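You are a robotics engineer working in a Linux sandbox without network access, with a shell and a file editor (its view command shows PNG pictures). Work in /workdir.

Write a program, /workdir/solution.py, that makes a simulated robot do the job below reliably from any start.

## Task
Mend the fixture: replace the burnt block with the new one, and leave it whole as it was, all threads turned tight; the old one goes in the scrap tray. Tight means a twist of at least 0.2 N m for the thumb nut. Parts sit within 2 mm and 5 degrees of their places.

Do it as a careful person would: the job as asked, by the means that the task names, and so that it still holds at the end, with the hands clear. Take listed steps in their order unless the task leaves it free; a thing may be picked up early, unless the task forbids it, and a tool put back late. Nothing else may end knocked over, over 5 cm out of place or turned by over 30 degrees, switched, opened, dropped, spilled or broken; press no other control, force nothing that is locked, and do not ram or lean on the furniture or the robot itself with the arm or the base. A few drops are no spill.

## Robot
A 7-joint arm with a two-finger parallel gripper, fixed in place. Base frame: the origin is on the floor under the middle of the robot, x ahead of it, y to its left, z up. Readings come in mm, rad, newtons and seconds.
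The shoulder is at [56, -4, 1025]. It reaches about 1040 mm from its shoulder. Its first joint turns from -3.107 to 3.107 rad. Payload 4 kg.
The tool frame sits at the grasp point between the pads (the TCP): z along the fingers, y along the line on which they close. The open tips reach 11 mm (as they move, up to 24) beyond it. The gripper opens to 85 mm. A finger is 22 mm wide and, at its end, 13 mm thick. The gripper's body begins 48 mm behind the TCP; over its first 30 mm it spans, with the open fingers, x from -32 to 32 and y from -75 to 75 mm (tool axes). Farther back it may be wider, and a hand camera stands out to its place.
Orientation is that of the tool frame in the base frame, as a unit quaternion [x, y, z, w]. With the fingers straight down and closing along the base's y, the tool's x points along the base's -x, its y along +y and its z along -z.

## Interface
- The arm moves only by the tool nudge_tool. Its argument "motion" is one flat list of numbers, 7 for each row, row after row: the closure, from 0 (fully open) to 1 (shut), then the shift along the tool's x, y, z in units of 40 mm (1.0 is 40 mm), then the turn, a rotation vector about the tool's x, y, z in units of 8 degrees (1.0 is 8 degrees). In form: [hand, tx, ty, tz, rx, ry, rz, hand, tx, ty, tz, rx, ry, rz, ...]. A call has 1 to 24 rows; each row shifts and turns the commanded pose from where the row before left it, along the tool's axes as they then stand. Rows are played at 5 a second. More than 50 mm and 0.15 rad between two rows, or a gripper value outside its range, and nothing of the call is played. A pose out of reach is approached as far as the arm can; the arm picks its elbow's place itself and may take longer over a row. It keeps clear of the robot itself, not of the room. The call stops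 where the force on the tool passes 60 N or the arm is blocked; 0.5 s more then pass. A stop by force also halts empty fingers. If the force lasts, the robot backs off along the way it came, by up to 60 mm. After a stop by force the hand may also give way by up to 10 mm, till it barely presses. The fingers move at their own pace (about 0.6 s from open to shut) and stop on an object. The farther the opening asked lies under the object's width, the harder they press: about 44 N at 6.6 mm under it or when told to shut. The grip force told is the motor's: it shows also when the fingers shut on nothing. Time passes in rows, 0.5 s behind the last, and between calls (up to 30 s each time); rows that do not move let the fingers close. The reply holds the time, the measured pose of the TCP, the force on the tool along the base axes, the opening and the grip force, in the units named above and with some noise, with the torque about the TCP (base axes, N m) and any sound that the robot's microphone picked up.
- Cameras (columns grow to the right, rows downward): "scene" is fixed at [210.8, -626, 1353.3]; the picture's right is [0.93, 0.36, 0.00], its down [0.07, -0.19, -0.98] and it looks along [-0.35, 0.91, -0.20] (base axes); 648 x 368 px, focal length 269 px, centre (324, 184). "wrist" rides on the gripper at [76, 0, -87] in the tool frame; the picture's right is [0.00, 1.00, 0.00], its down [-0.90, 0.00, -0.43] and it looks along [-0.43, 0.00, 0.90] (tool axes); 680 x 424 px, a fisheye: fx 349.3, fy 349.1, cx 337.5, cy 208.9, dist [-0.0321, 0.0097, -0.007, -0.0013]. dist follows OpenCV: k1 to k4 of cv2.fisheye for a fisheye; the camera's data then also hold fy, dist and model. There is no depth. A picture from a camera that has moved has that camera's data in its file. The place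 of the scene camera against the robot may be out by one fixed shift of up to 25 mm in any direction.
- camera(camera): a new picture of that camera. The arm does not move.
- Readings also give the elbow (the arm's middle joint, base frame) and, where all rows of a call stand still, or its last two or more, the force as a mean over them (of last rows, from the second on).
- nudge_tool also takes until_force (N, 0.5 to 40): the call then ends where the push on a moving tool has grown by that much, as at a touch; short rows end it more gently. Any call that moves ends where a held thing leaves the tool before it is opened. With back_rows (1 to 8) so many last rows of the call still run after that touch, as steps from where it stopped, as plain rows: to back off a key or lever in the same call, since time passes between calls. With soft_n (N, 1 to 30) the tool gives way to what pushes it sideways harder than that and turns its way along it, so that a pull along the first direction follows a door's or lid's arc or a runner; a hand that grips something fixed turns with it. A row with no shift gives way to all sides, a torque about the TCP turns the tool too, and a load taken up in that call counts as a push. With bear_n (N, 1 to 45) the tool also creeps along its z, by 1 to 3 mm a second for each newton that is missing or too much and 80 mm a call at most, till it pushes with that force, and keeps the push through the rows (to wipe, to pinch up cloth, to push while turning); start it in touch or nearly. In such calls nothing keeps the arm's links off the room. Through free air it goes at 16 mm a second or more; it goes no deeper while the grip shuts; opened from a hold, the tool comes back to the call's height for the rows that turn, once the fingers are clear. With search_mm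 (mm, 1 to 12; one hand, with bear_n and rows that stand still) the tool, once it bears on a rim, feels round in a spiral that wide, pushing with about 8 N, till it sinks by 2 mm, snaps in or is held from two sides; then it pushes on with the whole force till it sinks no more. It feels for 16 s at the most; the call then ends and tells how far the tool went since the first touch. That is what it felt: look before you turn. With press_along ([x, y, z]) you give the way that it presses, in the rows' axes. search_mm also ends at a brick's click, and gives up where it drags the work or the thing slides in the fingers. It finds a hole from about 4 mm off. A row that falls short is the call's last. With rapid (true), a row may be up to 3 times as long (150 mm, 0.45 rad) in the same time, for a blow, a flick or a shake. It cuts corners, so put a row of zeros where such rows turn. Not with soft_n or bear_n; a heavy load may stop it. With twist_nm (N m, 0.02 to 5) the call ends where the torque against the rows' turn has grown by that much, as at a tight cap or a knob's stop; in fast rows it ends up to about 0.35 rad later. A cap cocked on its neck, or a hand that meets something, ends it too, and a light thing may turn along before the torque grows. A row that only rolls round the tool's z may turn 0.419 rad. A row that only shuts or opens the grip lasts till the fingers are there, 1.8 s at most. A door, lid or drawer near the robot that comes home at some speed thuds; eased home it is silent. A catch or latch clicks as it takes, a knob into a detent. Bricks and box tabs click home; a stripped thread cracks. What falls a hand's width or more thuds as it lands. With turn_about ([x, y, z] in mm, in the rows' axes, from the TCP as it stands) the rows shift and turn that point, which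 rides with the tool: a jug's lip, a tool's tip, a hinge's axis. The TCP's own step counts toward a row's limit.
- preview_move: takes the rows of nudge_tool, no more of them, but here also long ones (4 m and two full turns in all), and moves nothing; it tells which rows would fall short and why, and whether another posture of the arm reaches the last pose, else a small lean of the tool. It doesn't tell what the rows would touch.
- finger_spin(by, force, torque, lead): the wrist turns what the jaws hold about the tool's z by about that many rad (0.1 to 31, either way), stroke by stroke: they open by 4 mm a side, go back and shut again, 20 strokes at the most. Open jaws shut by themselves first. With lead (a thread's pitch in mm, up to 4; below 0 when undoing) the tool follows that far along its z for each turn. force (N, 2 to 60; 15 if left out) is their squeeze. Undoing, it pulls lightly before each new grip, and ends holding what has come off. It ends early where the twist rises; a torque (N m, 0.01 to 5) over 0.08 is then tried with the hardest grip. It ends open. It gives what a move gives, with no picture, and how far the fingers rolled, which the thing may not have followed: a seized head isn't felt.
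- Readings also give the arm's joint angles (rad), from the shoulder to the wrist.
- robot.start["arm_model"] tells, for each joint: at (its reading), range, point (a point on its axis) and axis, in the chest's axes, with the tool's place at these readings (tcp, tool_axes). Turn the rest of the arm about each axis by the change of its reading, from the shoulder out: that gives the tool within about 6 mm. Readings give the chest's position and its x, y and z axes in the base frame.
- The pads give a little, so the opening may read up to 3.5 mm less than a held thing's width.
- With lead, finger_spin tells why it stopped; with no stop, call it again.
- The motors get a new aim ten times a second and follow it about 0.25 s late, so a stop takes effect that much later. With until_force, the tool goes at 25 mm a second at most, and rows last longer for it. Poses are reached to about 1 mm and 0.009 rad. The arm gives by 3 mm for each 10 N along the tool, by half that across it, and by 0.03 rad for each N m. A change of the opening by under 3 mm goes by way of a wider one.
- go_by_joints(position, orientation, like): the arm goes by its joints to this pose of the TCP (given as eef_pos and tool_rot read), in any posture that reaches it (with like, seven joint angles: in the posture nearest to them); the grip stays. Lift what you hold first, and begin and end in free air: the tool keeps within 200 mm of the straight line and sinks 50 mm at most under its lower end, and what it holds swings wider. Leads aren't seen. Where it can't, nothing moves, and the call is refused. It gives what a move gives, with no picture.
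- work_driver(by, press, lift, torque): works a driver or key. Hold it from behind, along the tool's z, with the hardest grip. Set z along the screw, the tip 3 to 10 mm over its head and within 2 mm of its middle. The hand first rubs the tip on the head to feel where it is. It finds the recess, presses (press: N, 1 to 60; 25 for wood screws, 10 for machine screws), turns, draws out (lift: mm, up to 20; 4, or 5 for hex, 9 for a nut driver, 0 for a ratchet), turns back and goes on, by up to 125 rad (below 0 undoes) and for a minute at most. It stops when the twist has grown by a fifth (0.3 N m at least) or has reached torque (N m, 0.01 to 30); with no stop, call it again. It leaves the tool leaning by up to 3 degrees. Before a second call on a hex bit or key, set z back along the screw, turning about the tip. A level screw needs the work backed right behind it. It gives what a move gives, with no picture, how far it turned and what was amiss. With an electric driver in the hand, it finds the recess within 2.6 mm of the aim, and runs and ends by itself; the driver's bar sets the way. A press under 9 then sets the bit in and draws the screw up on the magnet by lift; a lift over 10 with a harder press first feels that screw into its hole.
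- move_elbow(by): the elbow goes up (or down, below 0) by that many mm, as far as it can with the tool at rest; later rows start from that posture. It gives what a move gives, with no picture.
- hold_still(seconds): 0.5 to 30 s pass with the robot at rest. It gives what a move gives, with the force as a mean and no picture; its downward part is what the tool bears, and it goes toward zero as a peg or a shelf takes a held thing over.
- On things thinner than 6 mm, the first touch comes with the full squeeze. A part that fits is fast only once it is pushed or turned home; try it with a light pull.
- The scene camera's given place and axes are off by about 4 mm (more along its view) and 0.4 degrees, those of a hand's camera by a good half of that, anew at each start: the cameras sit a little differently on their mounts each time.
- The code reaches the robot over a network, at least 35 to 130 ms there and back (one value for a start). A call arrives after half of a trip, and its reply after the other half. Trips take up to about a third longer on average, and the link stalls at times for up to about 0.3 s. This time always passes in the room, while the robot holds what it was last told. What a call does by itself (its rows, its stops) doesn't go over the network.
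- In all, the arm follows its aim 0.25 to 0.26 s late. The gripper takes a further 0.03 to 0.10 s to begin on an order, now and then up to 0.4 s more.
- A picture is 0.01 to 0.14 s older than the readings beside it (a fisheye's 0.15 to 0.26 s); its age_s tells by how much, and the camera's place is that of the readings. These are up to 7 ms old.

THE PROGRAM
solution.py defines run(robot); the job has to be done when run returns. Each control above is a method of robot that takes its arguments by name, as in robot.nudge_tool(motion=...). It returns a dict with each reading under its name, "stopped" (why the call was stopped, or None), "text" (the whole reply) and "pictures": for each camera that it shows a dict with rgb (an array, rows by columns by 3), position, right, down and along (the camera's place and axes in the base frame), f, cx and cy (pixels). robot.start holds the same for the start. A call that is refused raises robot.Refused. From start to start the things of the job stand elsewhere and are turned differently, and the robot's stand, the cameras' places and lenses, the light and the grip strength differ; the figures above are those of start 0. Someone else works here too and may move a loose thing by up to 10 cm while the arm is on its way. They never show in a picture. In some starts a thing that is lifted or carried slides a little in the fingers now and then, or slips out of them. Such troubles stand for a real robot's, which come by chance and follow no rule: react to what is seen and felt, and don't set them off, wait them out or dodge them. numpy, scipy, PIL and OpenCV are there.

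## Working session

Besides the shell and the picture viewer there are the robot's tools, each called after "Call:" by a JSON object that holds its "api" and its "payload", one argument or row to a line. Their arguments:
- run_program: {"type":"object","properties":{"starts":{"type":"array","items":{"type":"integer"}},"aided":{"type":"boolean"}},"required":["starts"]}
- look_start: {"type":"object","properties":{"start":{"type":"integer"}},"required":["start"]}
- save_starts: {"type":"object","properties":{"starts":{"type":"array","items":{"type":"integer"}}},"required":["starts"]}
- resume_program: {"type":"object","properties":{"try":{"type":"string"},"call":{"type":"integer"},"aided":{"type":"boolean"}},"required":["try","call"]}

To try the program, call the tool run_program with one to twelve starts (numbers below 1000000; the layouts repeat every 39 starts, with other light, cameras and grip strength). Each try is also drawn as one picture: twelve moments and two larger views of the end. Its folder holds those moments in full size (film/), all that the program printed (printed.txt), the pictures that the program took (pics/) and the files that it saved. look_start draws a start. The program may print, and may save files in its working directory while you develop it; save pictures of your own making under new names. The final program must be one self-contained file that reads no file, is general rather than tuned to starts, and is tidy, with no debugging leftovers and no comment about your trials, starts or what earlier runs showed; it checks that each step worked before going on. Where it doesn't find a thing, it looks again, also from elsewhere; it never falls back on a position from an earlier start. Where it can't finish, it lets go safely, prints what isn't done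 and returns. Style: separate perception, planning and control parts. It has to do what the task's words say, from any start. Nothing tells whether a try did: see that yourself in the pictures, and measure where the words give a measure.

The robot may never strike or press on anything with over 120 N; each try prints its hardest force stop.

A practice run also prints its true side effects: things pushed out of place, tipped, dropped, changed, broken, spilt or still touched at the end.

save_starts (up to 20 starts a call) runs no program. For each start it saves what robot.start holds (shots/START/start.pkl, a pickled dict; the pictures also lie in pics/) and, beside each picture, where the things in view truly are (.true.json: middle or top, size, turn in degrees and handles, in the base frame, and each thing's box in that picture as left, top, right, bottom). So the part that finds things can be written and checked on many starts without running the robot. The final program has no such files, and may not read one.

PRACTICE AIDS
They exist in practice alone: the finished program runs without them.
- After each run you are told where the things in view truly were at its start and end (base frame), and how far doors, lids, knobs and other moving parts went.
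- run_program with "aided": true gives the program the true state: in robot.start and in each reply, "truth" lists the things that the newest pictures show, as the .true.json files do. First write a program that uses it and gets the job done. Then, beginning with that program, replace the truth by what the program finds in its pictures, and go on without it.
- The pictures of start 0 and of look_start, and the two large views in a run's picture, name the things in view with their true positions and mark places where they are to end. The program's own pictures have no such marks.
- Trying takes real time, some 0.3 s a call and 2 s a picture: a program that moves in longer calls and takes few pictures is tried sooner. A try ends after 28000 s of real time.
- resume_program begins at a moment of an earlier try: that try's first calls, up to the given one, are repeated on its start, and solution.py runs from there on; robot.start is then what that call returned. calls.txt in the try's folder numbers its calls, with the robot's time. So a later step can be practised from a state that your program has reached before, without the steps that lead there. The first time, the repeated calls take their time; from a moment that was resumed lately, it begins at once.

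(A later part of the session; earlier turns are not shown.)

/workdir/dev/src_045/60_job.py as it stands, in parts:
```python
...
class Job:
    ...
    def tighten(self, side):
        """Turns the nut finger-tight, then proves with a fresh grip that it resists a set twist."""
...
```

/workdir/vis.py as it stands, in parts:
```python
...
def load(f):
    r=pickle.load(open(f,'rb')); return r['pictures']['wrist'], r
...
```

View /tmp/046_start127852.png

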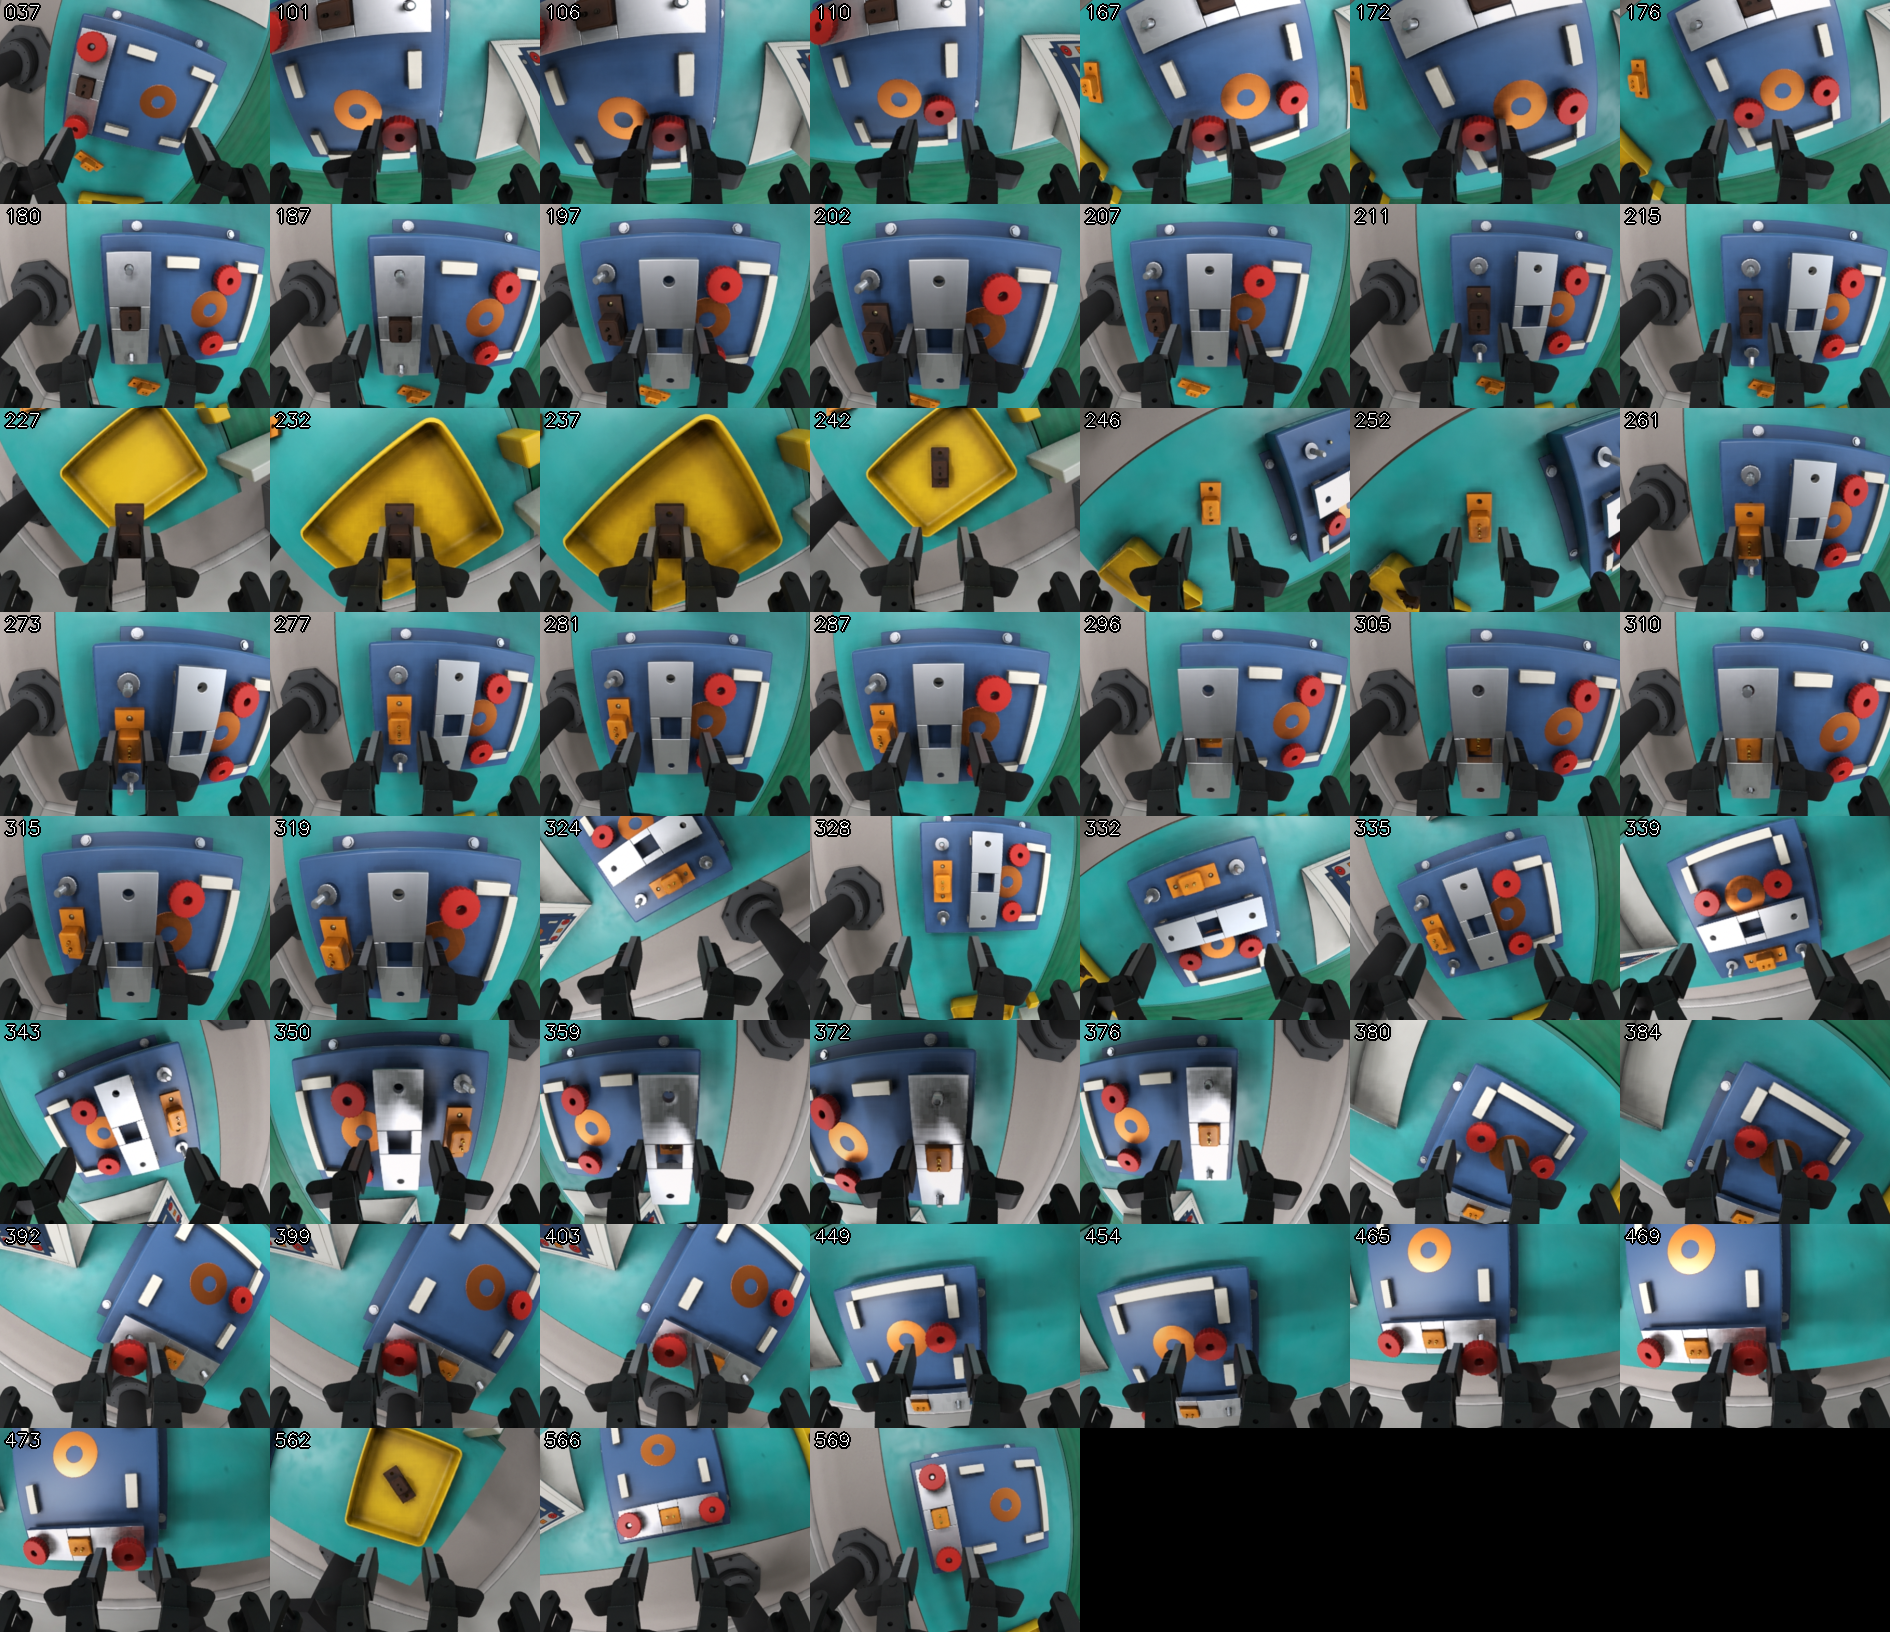

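View /tmp/046_start832049.png

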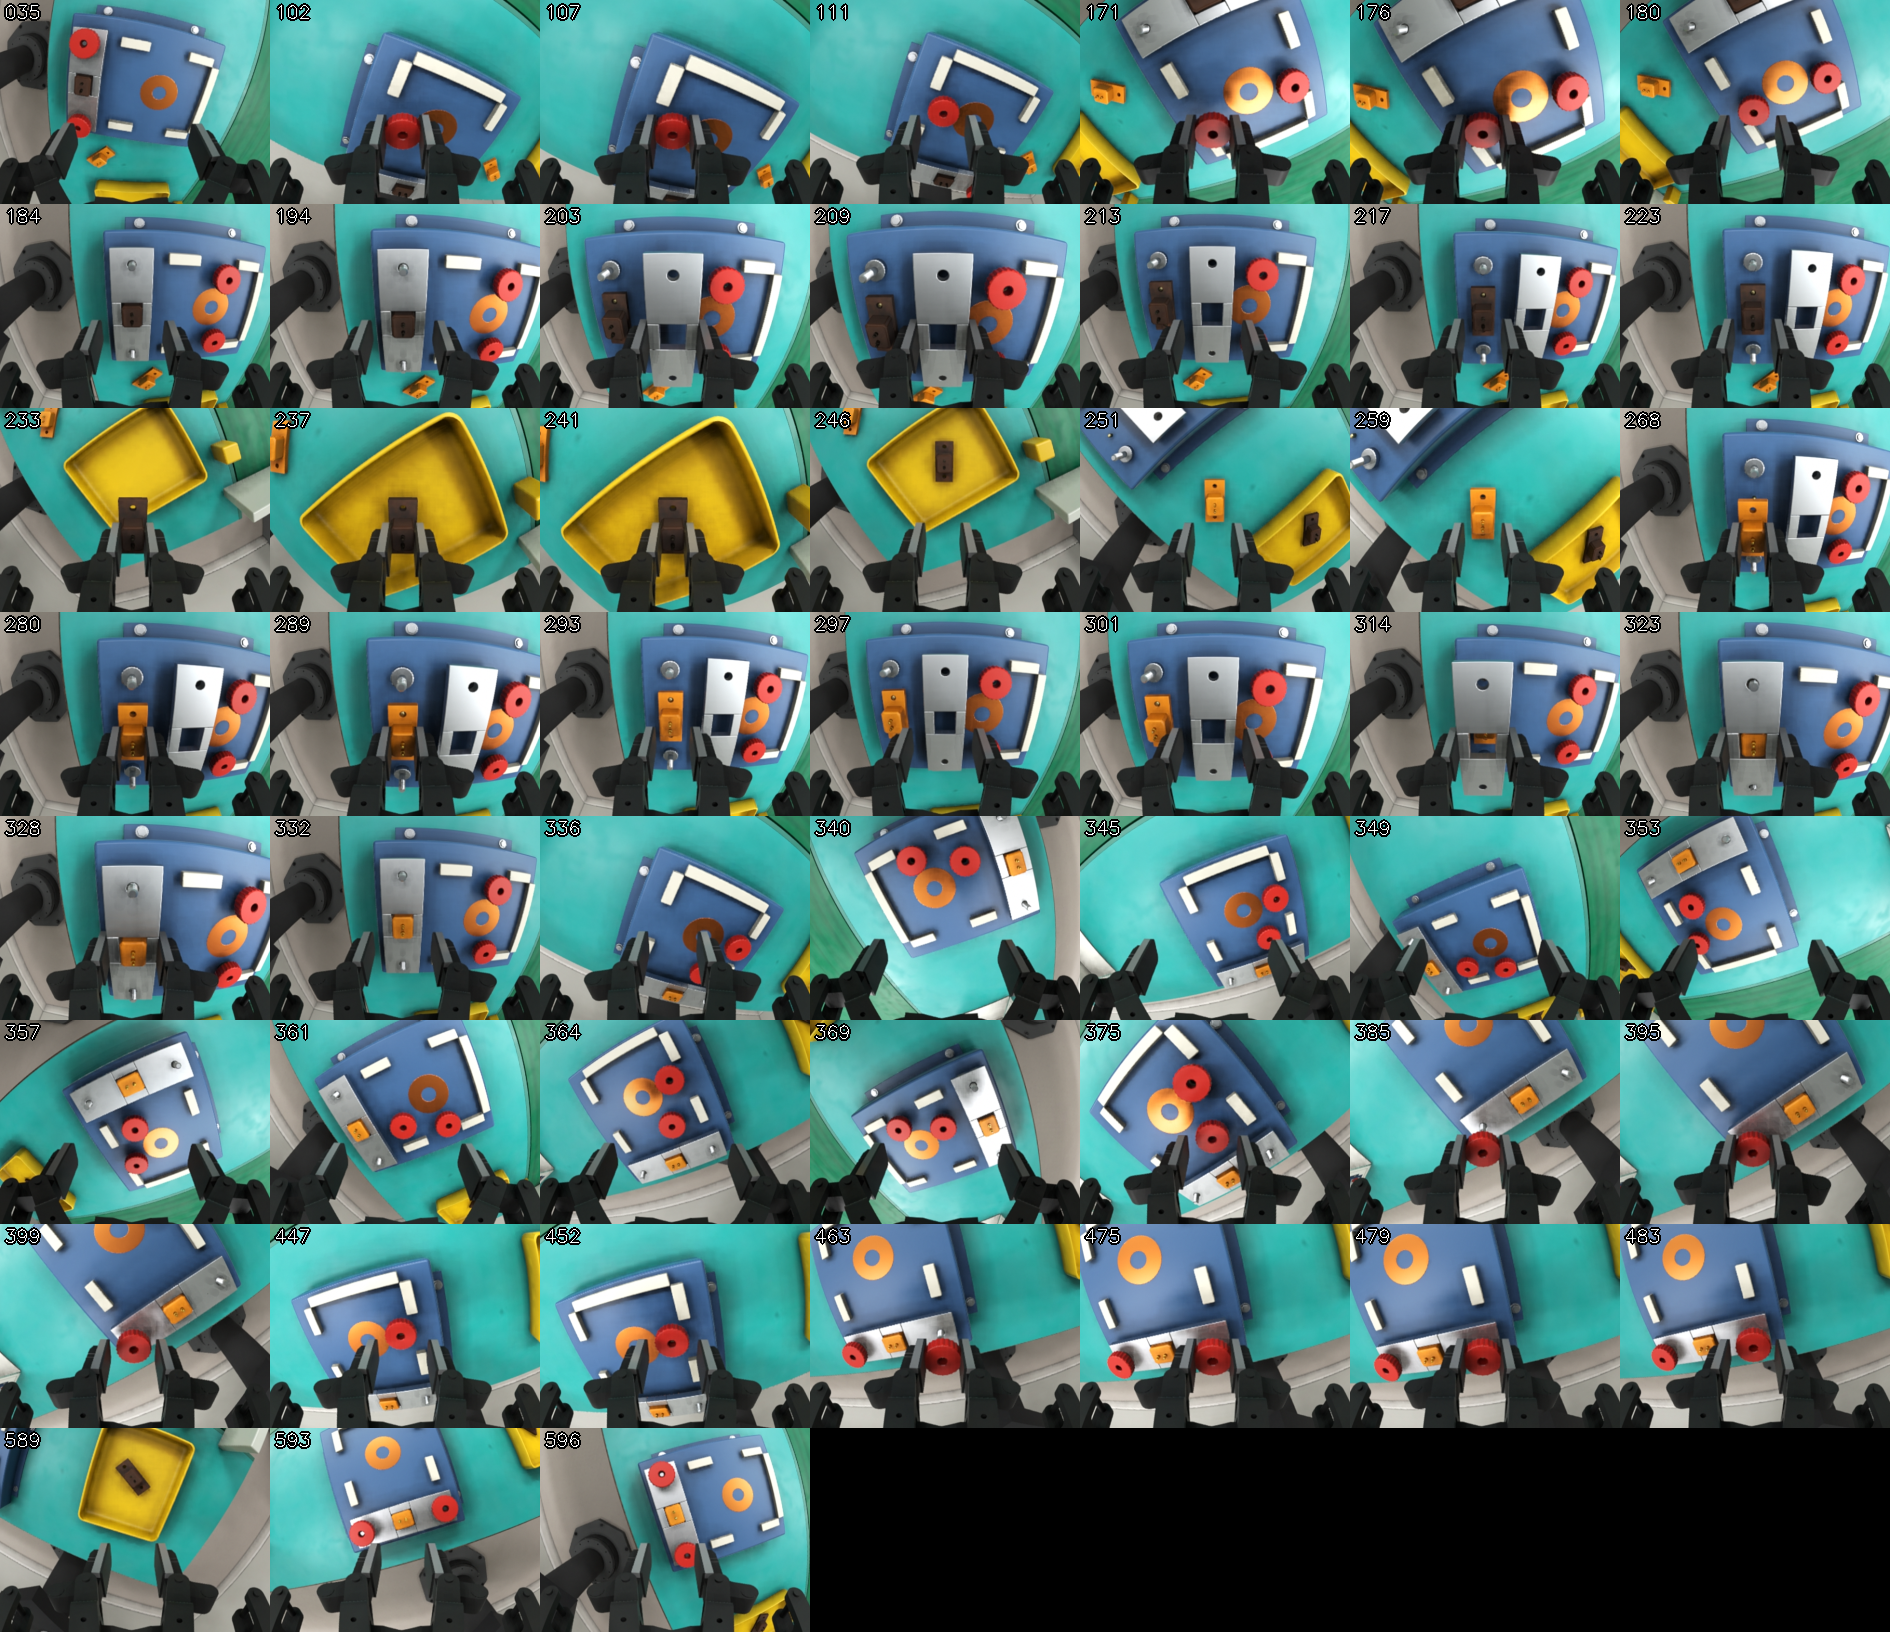

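```bash
cd /workdir && python3 - <<'E'
import glob,re,collections
import numpy as np
cnt=collections.Counter(); n=0
for f in sorted(glob.glob('runs/04[1345]_*/notes.txt')):
    n+=1; step=None; L=open(f).read().split('\n')
    for i,l in enumerate(L):
        if 'STEP' in l: step=re.sub(r'.*STEP (.*) [\d.]+$',r'\1',l)
        if '] felt' in l:
            cnt['felt',step]+=1
            if 'plate' in step or 'block' in step:
                print(f.split('/')[1],step); 
                for x in L[i-3:i+3]:
                    if 'grip' not in x: print('    ',x[:150])
        if 'NO ROOM' in l: cnt['noroom',step]+=1
print(n); 
for k,v in cnt.items(): print(k,v)
E
```

```text
041_start1005 put the clamp plate back
     [269] lowered (-0.3,-0.2,14.9 yaw 0.2 tilt 0.0 ends 0) [-0.6, -0.4, 0.2]
     [270] KEYS {'the tool went since the first touch': [0.8, -0.7, -8.1]}
     [270] STOPPED stopped in row 2: it sank and bears again, or is held from two sides; the commanded pose is now the measured one
     [270] felt (0.8,0.2,6.5 yaw -0.6 tilt 0.5 ends -0) [-0.4, 1.2, 0.1]
     [273] lowered (1.0,0.0,6.6 yaw -0.5 tilt 0.5 ends -0) [0.3, -0.5, -0.2]
041_start1007 put the clamp plate back
     [255] lowered (0.6,-0.4,14.7 yaw -0.0 tilt 0.6 ends -1) [0.0, 0.0, -0.4]
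     [256] KEYS {'the tool went since the first touch': [-0.8, 0.8, -0.3]}
     [259] felt (-0.6,-0.2,6.5 yaw -0.8 tilt 0.7 ends -1) [1.9, 2.0, 2.1]
     [263] lowered (-0.2,-0.0,6.3 yaw -0.7 tilt 0.3 ends 0) [2.8, 4.0, -1.6]
041_start2005 put the clamp plate back
     [296] lowered (0.3,-0.1,14.3 yaw -0.4 tilt 0.3 ends 0) [-0.4, -0.3, 0.6]
     [297] KEYS {'the tool went since the first touch': [-0.1, 0.0, -7.7]}
     [297] STOPPED stopped in row 2: it sank and bears again, or is held from two sides; the commanded pose is now the measured one
     [297] felt (-0.2,0.1,5.8 yaw -0.0 tilt 0.5 ends 0) [0.0, -1.2, -0.1]
     [300] lowered (0.0,-0.1,6.6 yaw 0.0 tilt 0.5 ends 0) [-0.6, -0.3, 0.0]
041_start2038 put the clamp plate back
     [240] lowered (0.8,-0.0,14.2 yaw -0.0 tilt 0.2 ends 0) [0.3, -0.2, 0.5]
     [241] KEYS {'the tool went since the first touch': [-1.0, 0.7, -0.5]}
     [243] felt (-0.7,0.2,5.8 yaw 1.4 tilt 0.5 ends -0) [0.8, 2.4, 2.4]
     [247] lowered (-0.0,-0.0,6.3 yaw 0.7 tilt 0.4 ends -0) [1.3, 4.1, -0.6]
041_start2040 put the clamp plate back
     [246] lowered (-0.1,0.4,14.4 yaw 0.1 tilt 0.1 ends 0) [0.3, -1.3, -0.5]
     [247] KEYS {'the tool went since the first touch': [0.5, -1.3, -8.3]}
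     [247] STOPPED stopped in row 2: it sank and bears again, or is held from two sides; the commanded pose is now the measured one
     [247] felt (1.2,0.1,6.0 yaw -0.2 tilt 0.1 ends -0) [0.2, -0.2, 0.6]
     [250] lowered (0.6,0.1,5.7 yaw -0.4 tilt 0.2 ends 0) [-0.6, 0.3, 0.0]
041_start2057 put the clamp plate back
     [259] lowered (-0.1,0.7,14.5 yaw -0.1 tilt 0.4 ends 0) [-0.1, -0.1, -0.9]
     [260] KEYS {'the tool went since the first touch': [0.1, -0.5, -7.9]}
     [260] STOPPED stopped in row 2: it sank and bears again, or is held from two sides; the commanded pose is now the measured one
     [260] felt (0.3,0.7,6.3 yaw -0.1 tilt 0.7 ends 0) [-1.2, -0.2, -0.6]
     [263] lowered (0.4,0.5,5.8 yaw -0.2 tilt 1.0 ends 1) [0.3, 0.0, 0.0]
041_start2067 put the clamp plate back
     [257] lowered (1.1,0.5,14.2 yaw 0.0 tilt 0.0 ends -0) [0.2, 0.5, -0.2]
     [258] KEYS {'the tool went since the first touch': [-1.7, 0.0, -8.0]}
     [258] STOPPED stopped in row 2: it sank and bears again, or is held from two sides; the commanded pose is now the measured one
     [258] felt (-0.2,-0.7,6.1 yaw 0.0 tilt 0.0 ends -0) [-0.2, 0.3, 1.2]
     [261] lowered (-0.3,-0.7,5.9 yaw 0.1 tilt 0.5 ends -0) [0.5, -0.2, -1.1]
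041_start2129 put the clamp plate back
     [247] lowered (-0.2,-0.3,14.3 yaw -0.3 tilt 0.4 ends 0) [-0.7, -0.1, 0.2]
     [248] KEYS {'the tool went since the first touch': [0.2, -0.6, -8.0]}
     [248] STOPPED stopped in row 2: it sank and bears again, or is held from two sides; the commanded pose is now the measured one
     [248] felt (0.4,-0.1,6.5 yaw 0.3 tilt 0.4 ends 0) [0.4, 0.7, -0.7]
     [251] lowered (1.1,-0.2,7.3 yaw 0.3 tilt 1.6 ends 2) [-0.8, 0.1, 0.1]
041_start2130 put the new block on its pins
     [213] lowered (0.4,0.4,3.9 yaw 179.7 tilt 0.1 ends 0) [-0.6, -0.1, 0.5]
     [214] KEYS {'the tool went since the first touch': [0.5, -1.0, 0.1]}
     [217] felt (1.2,-0.1,-0.3 yaw 180.0 tilt 0.5 ends 0) [-2.2, 3.1, 2.1]
     [220] lowered (1.3,-0.1,-0.9 yaw 179.9 tilt 0.2 ends 0) [-0.3, 0.7, 0.7]
041_start2130 put the clamp plate back
     [253] lowered (0.4,-0.0,13.7 yaw -0.1 tilt 0.2 ends -0) [0.1, -0.2, -0.4]
     [254] KEYS {'the tool went since the first touch': [-0.4, -0.1, -0.1]}
     [254] STOPPED stopped in row 2: it sank and bears again, or is held from two sides; the commanded pose is now the measured one
     [254] felt (0.2,0.6,5.9 yaw -0.8 tilt 0.5 ends 0) [-0.1, 0.0, 0.1]
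     [257] lowered (0.1,0.0,5.8 yaw -0.5 tilt 0.5 ends -0) [0.4, 0.2, -0.5]
041_start2138 put the clamp plate back
     [288] lowered (0.6,-0.1,14.1 yaw -0.1 tilt 0.2 ends 0) [-0.5, -0.1, -0.4]
     [289] KEYS {'the tool went since the first touch': [-0.8, 0.6, -0.5]}
     [292] felt (-0.6,0.0,5.7 yaw 0.2 tilt 0.4 ends -0) [2.7, -3.0, 1.7]
     [295] lowered (-0.6,0.1,6.4 yaw -0.3 tilt 0.4 ends -0) [3.2, -3.7, 1.5]
043_start0 put the new block on its pins
     [229] lowered (0.1,0.5,3.9 yaw 180.0 tilt 0.5 ends 0) [-0.3, -1.4, -1.1]
     [230] KEYS {'the tool went since the first touch': [-0.9, -0.3, 0.0]}
     [233] felt (0.1,-0.2,-0.5 yaw 179.9 tilt 0.2 ends -0) [5.8, -0.7, 3.0]
     [236] lowered (0.1,-0.1,-0.7 yaw 179.8 tilt 0.3 ends -0) [-0.2, 0.0, 0.2]
043_start16 put the new block on its pins
     [228] lowered (-0.1,0.4,4.7 yaw -0.1 tilt 0.4 ends -0) [-0.3, -0.2, -1.3]
     [229] KEYS {'the tool went since the first touch': [0.2, -0.9, 0.1]}
     [232] felt (0.2,-0.3,0.6 yaw 0.3 tilt 0.7 ends -1) [-5.6, 2.6, 1.9]
     [235] lowered (0.3,-0.1,0.6 yaw 0.2 tilt 0.9 ends -1) [0.4, -0.2, 0.6]
043_start16 put the clamp plate back
     [268] lowered (0.5,-0.1,13.9 yaw -0.3 tilt 0.1 ends 0) [-0.3, -0.3, 0.2]
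     [269] KEYS {'the tool went since the first touch': [0.5, 0.0, -7.2]}
     [269] STOPPED stopped in row 2: it sank and bears again, or is held from two sides; the commanded pose is now the measured one
     [269] felt (0.7,0.5,6.5 yaw 0.0 tilt 0.9 ends -1) [-0.8, 0.6, 1.1]
     [272] lowered (0.5,-0.0,6.4 yaw 0.1 tilt 0.1 ends -0) [0.1, 0.2, 0.3]
043_start2003 put the clamp plate back
     [289] lowered (-0.0,-0.9,13.8 yaw -0.2 tilt 0.1 ends 0) [0.6, 0.7, -0.9]
     [290] KEYS {'the tool went since the first touch': [0.7, -0.8, 0.1]}
     [290] STOPPED stopped in row 2: it sank and bears again, or is held from two sides; the commanded pose is now the measured one
     [290] felt (1.1,-0.3,6.0 yaw -1.0 tilt 0.6 ends -0) [0.6, 0.3, -0.1]
     [293] lowered (0.9,-0.2,6.0 yaw -0.8 tilt 0.6 ends -0) [-0.1, -0.3, 0.9]
043_start2045 put the clamp plate back
     [272] lowered (0.4,0.5,13.4 yaw 0.0 tilt 0.0 ends -0) [0.1, -0.2, -1.5]
     [273] KEYS {'the tool went since the first touch': [-1.3, -0.1, -0.1]}
     [276] felt (-0.2,-0.5,6.1 yaw -0.4 tilt 1.1 ends 1) [5.5, -3.3, 2.0]
     [279] lowered (-0.4,-0.3,6.2 yaw -0.2 tilt 0.9 ends 1) [-0.3, -0.7, 0.3]
043_start2058 put the new block on its pins
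     [220] lowered (-0.6,-0.1,4.6 yaw 180.0 tilt 0.2 ends -0) [2.3, -1.3, 0.9]
     [221] KEYS {'the tool went since the first touch': [1.3, 0.5, -4.8]}
     [224] felt (0.2,0.5,-0.4 yaw 180.0 tilt 0.7 ends -0) [-2.7, -2.7, 1.6]
     [227] lowered (0.1,0.4,-0.6 yaw -179.9 tilt 0.5 ends -0) [0.0, 0.5, 0.1]
043_start2058 put the clamp plate back
     [254] lowered (-0.5,0.5,14.2 yaw 0.3 tilt 0.4 ends -0) [0.6, 0.2, 0.3]
     [255] KEYS {'the tool went since the first touch': [0.2, -1.3, -8.0]}
     [255] STOPPED stopped in row 2: it sank and bears again, or is held from two sides; the commanded pose is now the measured one
     [255] felt (0.4,-0.3,6.2 yaw 0.3 tilt 0.4 ends -0) [0.2, 0.0, -0.5]
     [258] lowered (0.4,-0.1,6.0 yaw 0.4 tilt 0.7 ends -1) [-0.1, -0.9, -0.8]
043_start2101 put the new block on its pins
     [234] lowered (-0.5,0.8,4.9 yaw 179.9 tilt 0.3 ends -0) [-0.3, 0.6, -1.0]
     [235] KEYS {'the tool went since the first touch': [-0.3, -1.3, -5.0]}
     [235] STOPPED stopped in row 2: it sank and bears again, or is held from two sides; the commanded pose is now the measured one
     [235] felt (0.2,0.2,-0.2 yaw 179.9 tilt 0.2 ends 0) [0.8, -0.2, 1.0]
     [238] lowered (0.1,0.2,0.0 yaw 179.8 tilt 0.6 ends -1) [-0.4, -1.9, 0.1]
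043_start2101 put the clamp plate back
     [273] lowered (-0.2,-0.6,14.8 yaw -0.2 tilt 0.1 ends 0) [0.8, -0.9, -0.8]
     [274] KEYS {'the tool went since the first touch': [0.8, -0.6, -7.8]}
     [274] STOPPED stopped in row 2: it sank and bears again, or is held from two sides; the commanded pose is now the measured one
     [274] felt (0.7,-0.6,6.7 yaw -0.2 tilt 0.1 ends 0) [-0.8, 0.2, 0.5]
     [277] lowered (0.7,-0.3,6.0 yaw -0.0 tilt 0.6 ends -1) [-0.3, 0.0, -0.2]
043_start2102 put the new block on its pins
     [214] lowered (-0.2,0.0,4.4 yaw -179.7 tilt 0.7 ends -1) [-0.1, -0.3, -0.9]
     [215] KEYS {'the tool went since the first touch': [-0.1, -1.3, 0.3]}
     [215] STOPPED stopped in row 2: it sank and bears again, or is held from two sides; the commanded pose is now the measured one
     [215] felt (0.7,-0.4,-0.6 yaw -179.9 tilt 0.8 ends -0) [0.6, 0.5, 0.0]
     [218] lowered (1.1,-0.3,-0.1 yaw -180.0 tilt 0.9 ends 0) [-1.3, 0.1, 0.8]
043_start2102 put the clamp plate back
     [241] lowered (-0.4,0.2,13.9 yaw -0.5 tilt 0.4 ends 0) [2.1, -2.9, -0.7]
     [242] KEYS {'the tool went since the first touch': [0.6, -0.8, -7.8]}
     [242] STOPPED stopped in row 2: it sank and bears again, or is held from two sides; the commanded pose is now the measured one
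     [242] felt (0.6,-0.0,6.0 yaw 0.1 tilt 0.4 ends 0) [0.3, -0.1, 0.0]
     [245] lowered (0.8,-0.1,5.6 yaw 0.2 tilt 0.1 ends 0) [0.5, -0.4, 0.6]
043_start2144 put the clamp plate back
     [260] lowered (-0.9,0.0,25.9 yaw 0.1 tilt 0.2 ends 0) [-0.1, 0.2, -1.0]
     [261] KEYS {'the tool went since the first touch': [1.0, -1.7, -20.0]}
     [261] STOPPED stopped in row 2: it sank and bears again, or is held from two sides; the commanded pose is now the measured one
     [261] felt (1.0,0.0,6.2 yaw 0.4 tilt 0.8 ends -0) [-0.6, -1.0, 1.8]
     [264] lowered (0.7,0.1,5.5 yaw 0.3 tilt 0.8 ends -0) [-0.1, -0.2, -0.3]
043_start2148 put the clamp plate back
     [247] lowered (-0.3,0.5,14.3 yaw 0.0 tilt 0.2 ends 0) [-0.7, 0.3, 0.9]
     [248] KEYS {'the tool went since the first touch': [0.0, -1.7, -7.9]}
     [248] STOPPED stopped in row 2: it sank and bears again, or is held from two sides; the commanded pose is now the measured one
     [248] felt (0.6,-0.3,6.2 yaw -0.1 tilt 0.2 ends 0) [1.2, 1.3, 1.6]
     [251] lowered (0.7,-0.4,6.3 yaw -0.0 tilt 0.4 ends -0) [-0.4, 0.5, 0.8]
044_start20 put the clamp plate back
     [255] lowered (-0.0,-0.2,25.0 yaw 0.6 tilt 0.4 ends 0) [0.4, -0.5, -1.3]
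     [256] KEYS {'the tool went since the first touch': [0.4, -1.3, -8.0]}
     [256] STOPPED stopped in row 2: it sank and bears again, or is held from two sides; the commanded pose is now the measured one
     [256] felt (1.0,-0.3,6.2 yaw -0.3 tilt 0.2 ends 0) [-0.8, 0.3, 0.2]
     [259] lowered (0.6,0.1,5.9 yaw -0.3 tilt 0.1 ends -0) [-0.1, -0.3, -0.2]
044_start2044 put the clamp plate back
     [279] lowered (-1.5,0.1,8.2 yaw 0.0 tilt 1.1 ends -1) [0.2, -0.4, 0.0]
     [280] KEYS {'the tool went since the first touch': [0.0, -0.8, -0.3]}
     [283] felt (-1.5,-0.4,7.8 yaw 0.9 tilt 1.4 ends -1) [2.8, 2.4, 2.8]
     [286] lowered (-0.5,-0.5,6.3 yaw 0.6 tilt 0.8 ends -1) [3.3, 1.4, -0.3]
044_start2067 put the new block on its pins
     [233] lowered (0.7,0.8,5.3 yaw -179.8 tilt 0.3 ends -0) [-0.7, -0.6, 0.2]
     [234] KEYS {'the tool went since the first touch': [-0.2, 0.4, -4.8]}
     [237] felt (0.6,-0.1,0.3 yaw -179.9 tilt 0.8 ends 0) [-3.0, -3.0, 1.3]
     [241] lowered (0.9,-0.2,0.1 yaw -179.9 tilt 1.2 ends -0) [-3.0, -3.6, 1.5]
044_start2067 put the clamp plate back
     [273] lowered (-0.3,-0.4,14.2 yaw 0.1 tilt 0.2 ends -0) [0.5, -0.3, -0.4]
     [274] KEYS {'the tool went since the first touch': [0.7, -1.0, -8.0]}
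     [274] STOPPED stopped in row 2: it sank and bears again, or is held from two sides; the commanded pose is now the measured one
     [274] felt (0.9,-0.7,6.3 yaw -0.3 tilt 0.4 ends -0) [-0.2, 0.7, 0.0]
     [277] lowered (0.7,-0.5,6.1 yaw -0.3 tilt 0.2 ends -0) [0.5, 0.3, 0.8]
044_start2084 put the clamp plate back
     [254] lowered (0.1,0.4,13.6 yaw -0.4 tilt 0.1 ends -0) [0.5, 0.1, -1.4]
     [255] KEYS {'the tool went since the first touch': [-0.3, -0.2, -7.2]}
     [255] STOPPED stopped in row 2: it sank and bears again, or is held from two sides; the commanded pose is now the measured one
     [255] felt (0.4,0.1,6.0 yaw -0.3 tilt 0.0 ends -0) [0.4, -0.8, 1.6]
     [258] lowered (0.2,0.3,5.8 yaw -0.3 tilt 0.5 ends -1) [-0.1, 1.3, 0.9]
044_start2088 put the clamp plate back
     [298] lowered (0.3,-0.1,16.8 yaw -0.4 tilt 0.4 ends 0) [2.4, -2.1, 0.7]
     [299] KEYS {'the tool went since the first touch': [0.4, -0.9, -9.5]}
     [299] STOPPED stopped in row 2: it sank and bears again, or is held from two sides; the commanded pose is now the measured one
     [299] felt (1.2,-0.2,6.8 yaw 0.2 tilt 1.2 ends 1) [1.6, -0.1, 0.1]
     [302] lowered (1.1,-0.1,6.7 yaw 0.3 tilt 1.3 ends 1) [-0.4, 1.0, 0.6]
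044_start2106 put the clamp plate back
     [264] lowered (1.2,0.1,24.6 yaw -0.2 tilt 0.1 ends -0) [1.0, 0.6, -1.9]
     [265] KEYS {'the tool went since the first touch': [-1.5, 0.2, -8.0]}
     [265] STOPPED stopped in row 2: it sank and bears again, or is held from two sides; the commanded pose is now the measured one
     [265] felt (0.1,-0.7,5.9 yaw -0.7 tilt 0.1 ends 0) [1.1, 0.4, 0.5]
     [268] lowered (-0.3,-0.3,6.1 yaw -0.3 tilt 0.1 ends 0) [-0.3, 0.4, 0.2]
044_start2123 put the clamp plate back
     [247] lowered (-0.3,-0.1,25.1 yaw 0.2 tilt 0.2 ends 0) [-0.4, -0.5, 0.0]
     [248] KEYS {'the tool went since the first touch': [-0.3, -0.6, -8.0]}
     [248] STOPPED stopped in row 2: it sank and bears again, or is held from two sides; the commanded pose is now the measured one
     [248] felt (0.1,-0.8,5.9 yaw -0.7 tilt 0.2 ends 0) [1.5, -0.8, -0.1]
     [251] lowered (-0.2,-0.5,5.9 yaw -0.2 tilt 0.3 ends -0) [0.6, -0.1, 1.1]
044_start2129 put the clamp plate back
     [276] lowered (0.2,-0.1,13.7 yaw -0.1 tilt 0.3 ends -0) [-0.3, -0.3, -1.5]
     [277] KEYS {'the tool went since the first touch': [0.0, -0.1, -0.5]}
     [280] felt (0.5,-0.1,5.4 yaw 1.2 tilt 0.3 ends 0) [3.7, -4.9, 2.4]
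     [283] lowered (0.2,0.1,5.8 yaw 0.6 tilt 0.2 ends 0) [1.4, -0.9, 0.8]
045_start2130 put the clamp plate back
     [393] lowered (-0.6,0.2,14.5 yaw -0.2 tilt 0.1 ends 0) [-0.1, 0.4, 0.0]
     [394] KEYS {'the tool went since the first touch': [0.4, -1.4, -8.1]}
     [394] STOPPED stopped in row 2: it sank and bears again, or is held from two sides; the commanded pose is now the measured one
     [394] felt (0.8,-0.5,6.1 yaw 0.3 tilt 0.4 ends 0) [-0.4, 1.7, 0.1]
     [397] lowered (0.9,-0.3,5.4 yaw 0.5 tilt 0.5 ends -0) [-0.6, -1.0, 0.3]
045_start2133 put the new block on its pins
     [356] lowered (-1.0,0.1,4.9 yaw 0.1 tilt 0.7 ends 1) [-0.6, -0.6, 0.2]
     [357] KEYS {'the tool went since the first touch': [0.9, -2.2, -5.1]}
     [357] STOPPED stopped in row 2: it sank and bears again, or is held from two sides; the commanded pose is now the measured one
     [357] felt (1.1,-0.7,-0.3 yaw 0.1 tilt 0.4 ends 0) [0.2, -1.1, 0.8]
     [360] lowered (1.2,-0.4,-0.6 yaw 0.0 tilt 0.4 ends 0) [-0.3, -0.1, 0.3]
045_start2133 put the clamp plate back
     [392] lowered (-0.1,0.3,14.0 yaw -0.1 tilt 0.4 ends -0) [0.1, 0.2, 0.6]
     [393] KEYS {'the tool went since the first touch': [0.1, -0.7, -7.4]}
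     [393] STOPPED stopped in row 2: it sank and bears again, or is held from two sides; the commanded pose is now the measured one
     [393] felt (0.8,-0.4,6.3 yaw -0.5 tilt 0.7 ends 1) [0.2, 0.8, 0.5]
     [396] lowered (0.6,-0.1,5.8 yaw -0.5 tilt 0.4 ends -0) [0.6, -0.2, 0.5]
045_start2135 put the clamp plate back
     [333] lowered (0.0,0.3,14.1 yaw 0.0 tilt 0.0 ends 0) [0.7, -0.6, -0.4]
     [334] KEYS {'the tool went since the first touch': [-0.3, -0.8, -7.8]}
     [334] STOPPED stopped in row 2: it sank and bears again, or is held from two sides; the commanded pose is now the measured one
     [334] felt (0.3,-0.2,5.9 yaw -0.2 tilt 0.2 ends -0) [-0.3, 0.6, 0.4]
     [337] lowered (0.2,-0.5,5.9 yaw -0.3 tilt 0.3 ends -0) [-0.2, 0.6, -0.7]
045_start2138 put the new block on its pins
     [273] lowered (1.5,-0.3,4.2 yaw 179.5 tilt 4.8 ends -5) [-1.3, 0.3, -1.5]
     [274] KEYS {'the tool went since the first touch': [-0.2, 0.7, -1.2]}
     [277] felt (0.3,0.7,1.8 yaw -179.9 tilt 4.9 ends -5) [5.2, 0.5, 3.2]
     [280] lowered (0.2,-0.2,2.5 yaw -179.5 tilt 5.9 ends -6) [1.2, -0.6, 1.1]
045_start2140 put the clamp plate back
     [428] lowered (-0.2,0.4,14.4 yaw -0.1 tilt 0.1 ends -0) [0.6, -2.7, 0.6]
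     [429] KEYS {'the tool went since the first touch': [0.3, -1.4, -8.5]}
     [429] STOPPED stopped in row 2: it sank and bears again, or is held from two sides; the commanded pose is now the measured one
     [429] felt (0.9,-0.2,5.9 yaw -0.5 tilt 0.3 ends -0) [-0.3, 0.8, 0.5]
     [432] lowered (0.9,-0.0,5.6 yaw -0.7 tilt 0.2 ends -0) [-0.7, 0.5, 0.7]
045_start2141 put the clamp plate back
     [287] lowered (-0.2,0.2,14.5 yaw 0.1 tilt 0.2 ends -0) [0.8, -0.6, 0.1]
     [288] KEYS {'the tool went since the first touch': [-1.0, 0.3, -0.5]}
     [291] felt (-0.5,-0.1,5.5 yaw 0.9 tilt 1.1 ends 1) [8.4, -4.1, 0.9]
     [294] lowered (-0.3,0.1,6.2 yaw 0.4 tilt 0.5 ends 0) [-0.1, -0.6, 0.4]
48
('felt', 'put the clamp plate back') 31
('felt', 'screw on the right thumb nut') 5
('felt', 'screw on the left thumb nut') 5
('felt', 'put the new block on its pins') 9
('noroom', 'take off the left thumb nut') 1
```

```bash
cd /workdir && python3 - <<'E'
import glob,re
import numpy as np
last=[];mx=[]
for f in sorted(glob.glob('runs/04[345]_*/notes.txt')):
    t=open(f).read()
    for m in re.finditer(r'STEP tighten[^\n]*\n(.*?)(?=\[\d+\] STEP)',t,re.S):
        turns=[l for l in m.group(1).split('\n') if '] turn' in l]
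        mz=[float(re.findall(r'\[([^\]]*)\]',l)[-1].split()[2]) for l in turns]
        ang=[int(l.split()[2]) for l in turns]
        last.append(mz[-1]); mx.append(max(map(abs,mz)))
        if len(turns)!=3: print(f,ang,mz)
print(len(last),np.percentile(np.abs(last),[0,10,50,90,100]),np.percentile(mx,[0,10,50,90,100]))
E
grep -A4 "STEP tighten the left" runs/044_start20/notes.txt | cut -c1-200
```

```text
runs/043_start2102/notes.txt [-50, -29, -20, -50, -30, -3] [0.23, 0.39, 0.11, 0.21, 0.39, -0.06]
runs/043_start2102/notes.txt [-49, -29, -19, -50, -29, 0] [0.55, 0.59, 0.16, 0.15, 0.42, -0.01]
runs/044_start15/notes.txt [-49, -29, -20, -50, -29, -20, -50, -30, -1] [0.4, 0.44, 0.11, 0.21, 0.56, 0.15, 0.27, 0.32, -0.22]
runs/045_start2134/notes.txt [-49, -29, -19, -49, -29, -1] [0.45, 0.21, 0.46, 0.43, 0.43, -0.26]
runs/045_start2141/notes.txt [-49, -29, -20, -50, -29, 0] [0.39, 0.47, 0.09, 0.08, 0.5, -0.18]
68 [0.01  0.034 0.16  0.293 0.4  ] [0.14  0.267 0.42  0.56  0.61 ]
[401] STEP tighten the left thumb nut 715.90
[409] turn -49 False (-45.9,-0.8,40.6 yaw 103.4 tilt 179.6 ends -0) [-0.1, 0.6, -0.3] [-0.07, -0.01, 0.4] 44.80
[413] turn -29 False (-46.4,-0.1,40.5 yaw 123.3 tilt 179.7 ends -0) [-0.3, -0.4, 0.0] [-0.06, -0.02, 0.56] 45.20
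[417] turn -1 True (-46.1,-0.9,40.7 yaw 151.5 tilt 179.8 ends -0) [-1.3, -0.5, 0.2] [0.0, 0.18, -0.12] 44.90
[418] STEP tighten the right thumb nut 744.60
```

```bash
cd /workdir && python3 - <<'E'
import glob,re,pickle
import numpy as np
def readlog(f):
    out=[]; f=open(f,'rb')
    while True:
        try: out.append(pickle.load(f))
        except Exception: return out
rows=[]
for d in sorted(glob.glob('runs/04[345]_*')):
    try: t=open(d+'/notes.txt').read()
    except: continue
    L=readlog(d+'/log.pkl')
    for m in re.finditer(r'STEP tighten[^\n]*\n(.*?)(?=\[\d+\] STEP)',t,re.S):
        idx=[int(l[1:l.index(']')]) for l in m.group(1).split('\n') if '] turn' in l]
        seq=[(L[i-1][2]['moment'][2],L[i][2]['moment'][2],bool(L[i][2]['stopped'])) for i in idx]
        rows.append((max(s[1] for s in seq),d,seq,L[idx[-1]][2]['text']))
rows.sort(key=lambda r:r[0])
for r in rows[:10]: print(r[1],r[2])
print(rows[0][3])
pre=np.array([r[2][-1][0] for r in rows]); print('moment before proof',np.percentile(pre,[0,5,25,50,75,95,100]))
print('peak at end of turns',np.round([r[0] for r in rows],2))
E
```

```text
runs/043_start2003 [(-0.06, 0.13, False), (-0.09, 0.14, False), (-0.09, -0.11, True)]
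runs/044_start2020 [(-0.01, 0.14, False), (0.17, 0.13, False), (-0.07, -0.13, True)]
runs/043_start2003 [(-0.05, 0.18, False), (0.07, 0.18, False), (-0.11, -0.2, True)]
runs/044_start20 [(0.02, 0.18, False), (0.15, 0.14, False), (-0.15, -0.16, True)]
runs/044_start2067 [(0.0, 0.19, False), (-0.1, 0.16, False), (0.13, -0.13, True)]
runs/045_start2140 [(0.01, 0.22, False), (0.1, 0.05, False), (-0.06, -0.13, True)]
runs/044_start2084 [(-0.03, 0.21, False), (-0.17, 0.26, False), (0.1, -0.08, True)]
runs/045_start2131 [(0.08, 0.27, False), (0.02, 0.22, False), (0.17, -0.15, True)]
runs/045_start2139 [(-0.02, 0.28, False), (-0.14, 0.27, False), (-0.04, -0.25, True)]
runs/043_start2058 [(-0.04, 0.29, False), (0.19, 0.22, False), (0.11, -0.29, True)]
t: 838.3
eef_pos: [310.8, 430.4, 825.8]
tool_rot: [0.771, 0.636, 0.001, -0.001]
wrist_force: [0.2, -0.1, -0.5]
moment: [-0.01, -0.29, -0.11]
finger_gap: 25.7
grip_force: 38.3
joint angles: [-1.686, -0.813, -2.365, 1.614, -0.656, 0.991, 0.918]
elbow: [79.7, 309.1, 1311.8]
joints allow a turn about the tool's z of: [4.363, -2.618]
chest position: [0.0, 0.0, 1024.8]
chest axes: [[1.0, 0.0, 0.0], [0.0, 1.0, 0.0], [0.0, 0.0, 1.0]]
stopped in row 6: the torque grew by the amount asked; the commanded pose is now the measured one
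moment before proof [-0.21   -0.1565 -0.0625  0.015   0.1     0.17    0.25  ]
peak at end of turns [0.14 0.14 0.18 0.18 0.19 0.22 0.26 0.27 0.28 0.29 0.29 0.3  0.3  0.31
 0.33 0.33 0.34 0.35 0.35 0.36 0.36 0.36 0.37 0.37 0.38 0.38 0.39 0.39
 0.39 0.4  0.4  0.4  0.41 0.42 0.42 0.43 0.44 0.44 0.44 0.45 0.45 0.46
 0.46 0.46 0.46 0.46 0.48 0.49 0.49 0.5  0.5  0.5  0.5  0.51 0.51 0.51
 0.52 0.53 0.54 0.54 0.56 0.56 0.56 0.58 0.58 0.59 0.6  0.61]
```

```bash
cd /workdir; ls dev/*.py | tr '\n' ' '
```

```text
dev/base.py dev/calib.py dev/calib2.py dev/calib3.py dev/calib4.py dev/cases.py dev/casts.py dev/contact.py dev/edit.py dev/eval_cases.py dev/events.py dev/fitblock.py dev/fitblock2.py dev/harness.py dev/lib0.py dev/lying_test.py dev/make_cases.py dev/p1.py dev/p2.py dev/p3.py dev/p4.py dev/p5.py dev/p6.py dev/p7.py dev/p_drop.py dev/p_drop_block.py dev/p_drop_plate.py dev/p_first.py dev/p_inject.py dev/p_leaflet.py dev/p_mast.py dev/p_moved.py dev/p_slide.py dev/p_tight.py dev/p_tight2.py dev/p_tight3.py dev/show_eval.py dev/solution_017.py dev/solution_022.py dev/solution_final_046.py dev/t_fix.py dev/track.py dev/truth_end.py dev/use.py dev/wb.py 
```

```bash
cd /workdir && cat dev/p_tight3.py; grep -n -A12 "def tighten" dev/solution_022.py; ls -d runs/023*; tail -22 runs/023*/notes.txt | cut -c1-220
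```

```text
def _run(robot):
    job=Job(robot); arm=job.arm
    job.survey()
    def state(tag):
        r=robot.camera(camera="wrist")
        t=r.get("truth"); t=t["things"] if isinstance(t,dict) else t
        x=min([x for x in t if "nut" in x["name"]], key=lambda x: np.hypot(*(np.array(x["centre"][:2])-arm.tool[:2,3])))
        note("NUT", tag, x["name"], x["centre"], x["yaw"])
    for side in (-1, 1):
        job.grip_nut(side, -SWEEP); state("at start")
        job.take_nut_off(side); state("parked")
    for side in (-1, 1):
        job.put_nut_on(side); state("seated")
    for side in (-1, 1):
        job.tighten(side); state("tight")
        for tq in (0.22, 0.35):
            job.grip_nut(side, 0)
            arm.reading=robot.finger_spin(by=1.0,force=15,torque=tq,lead=1)
            note("spin",tq,arm.reading["text"].split("chest axes")[-1]); state("after spin")
        arm.set_gap(NUT_GAP)
    side = -1
    job.grip_nut(side, -30*DEG)
    for k in range(12):
        arm.play(arm.rows_to_roll(8*DEG))
        m=[robot.hold_still(seconds=0.5)["moment"][2] for _ in range(3)]
        state(f"undo {8*k+8} mz {np.mean(m):.2f}")
    job.let_go()
1580:    def tighten(self, side):
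1581-        """Turns the nut finger-tight, then proves with a fresh grip that it resists a set twist."""
1582-        def attempt():
1583-            for angle, twist in ((50, FINAL_TWIST), (30, FINAL_TWIST), (20, PROOF_TWIST)):
1584-                self.grip_nut(side, 30 * DEG)
1585-                resisted = self.turn_nut(side, -angle * DEG, 2.5 * DEG, twist_nm=twist)
1586-            return resisted
1587-
1588-        self.persist(attempt, f"the {self.nuts[side].name} does not get tight")
1589-        self.arm.set_gap(NUT_GAP)
1590-
1591-    def inspect(self):
1592-        """Sees that the burnt block is in the tray, the new one under the plate and the nuts down."""
runs/023_start109
runs/023_start85tail: option used in invalid context -- 2
```

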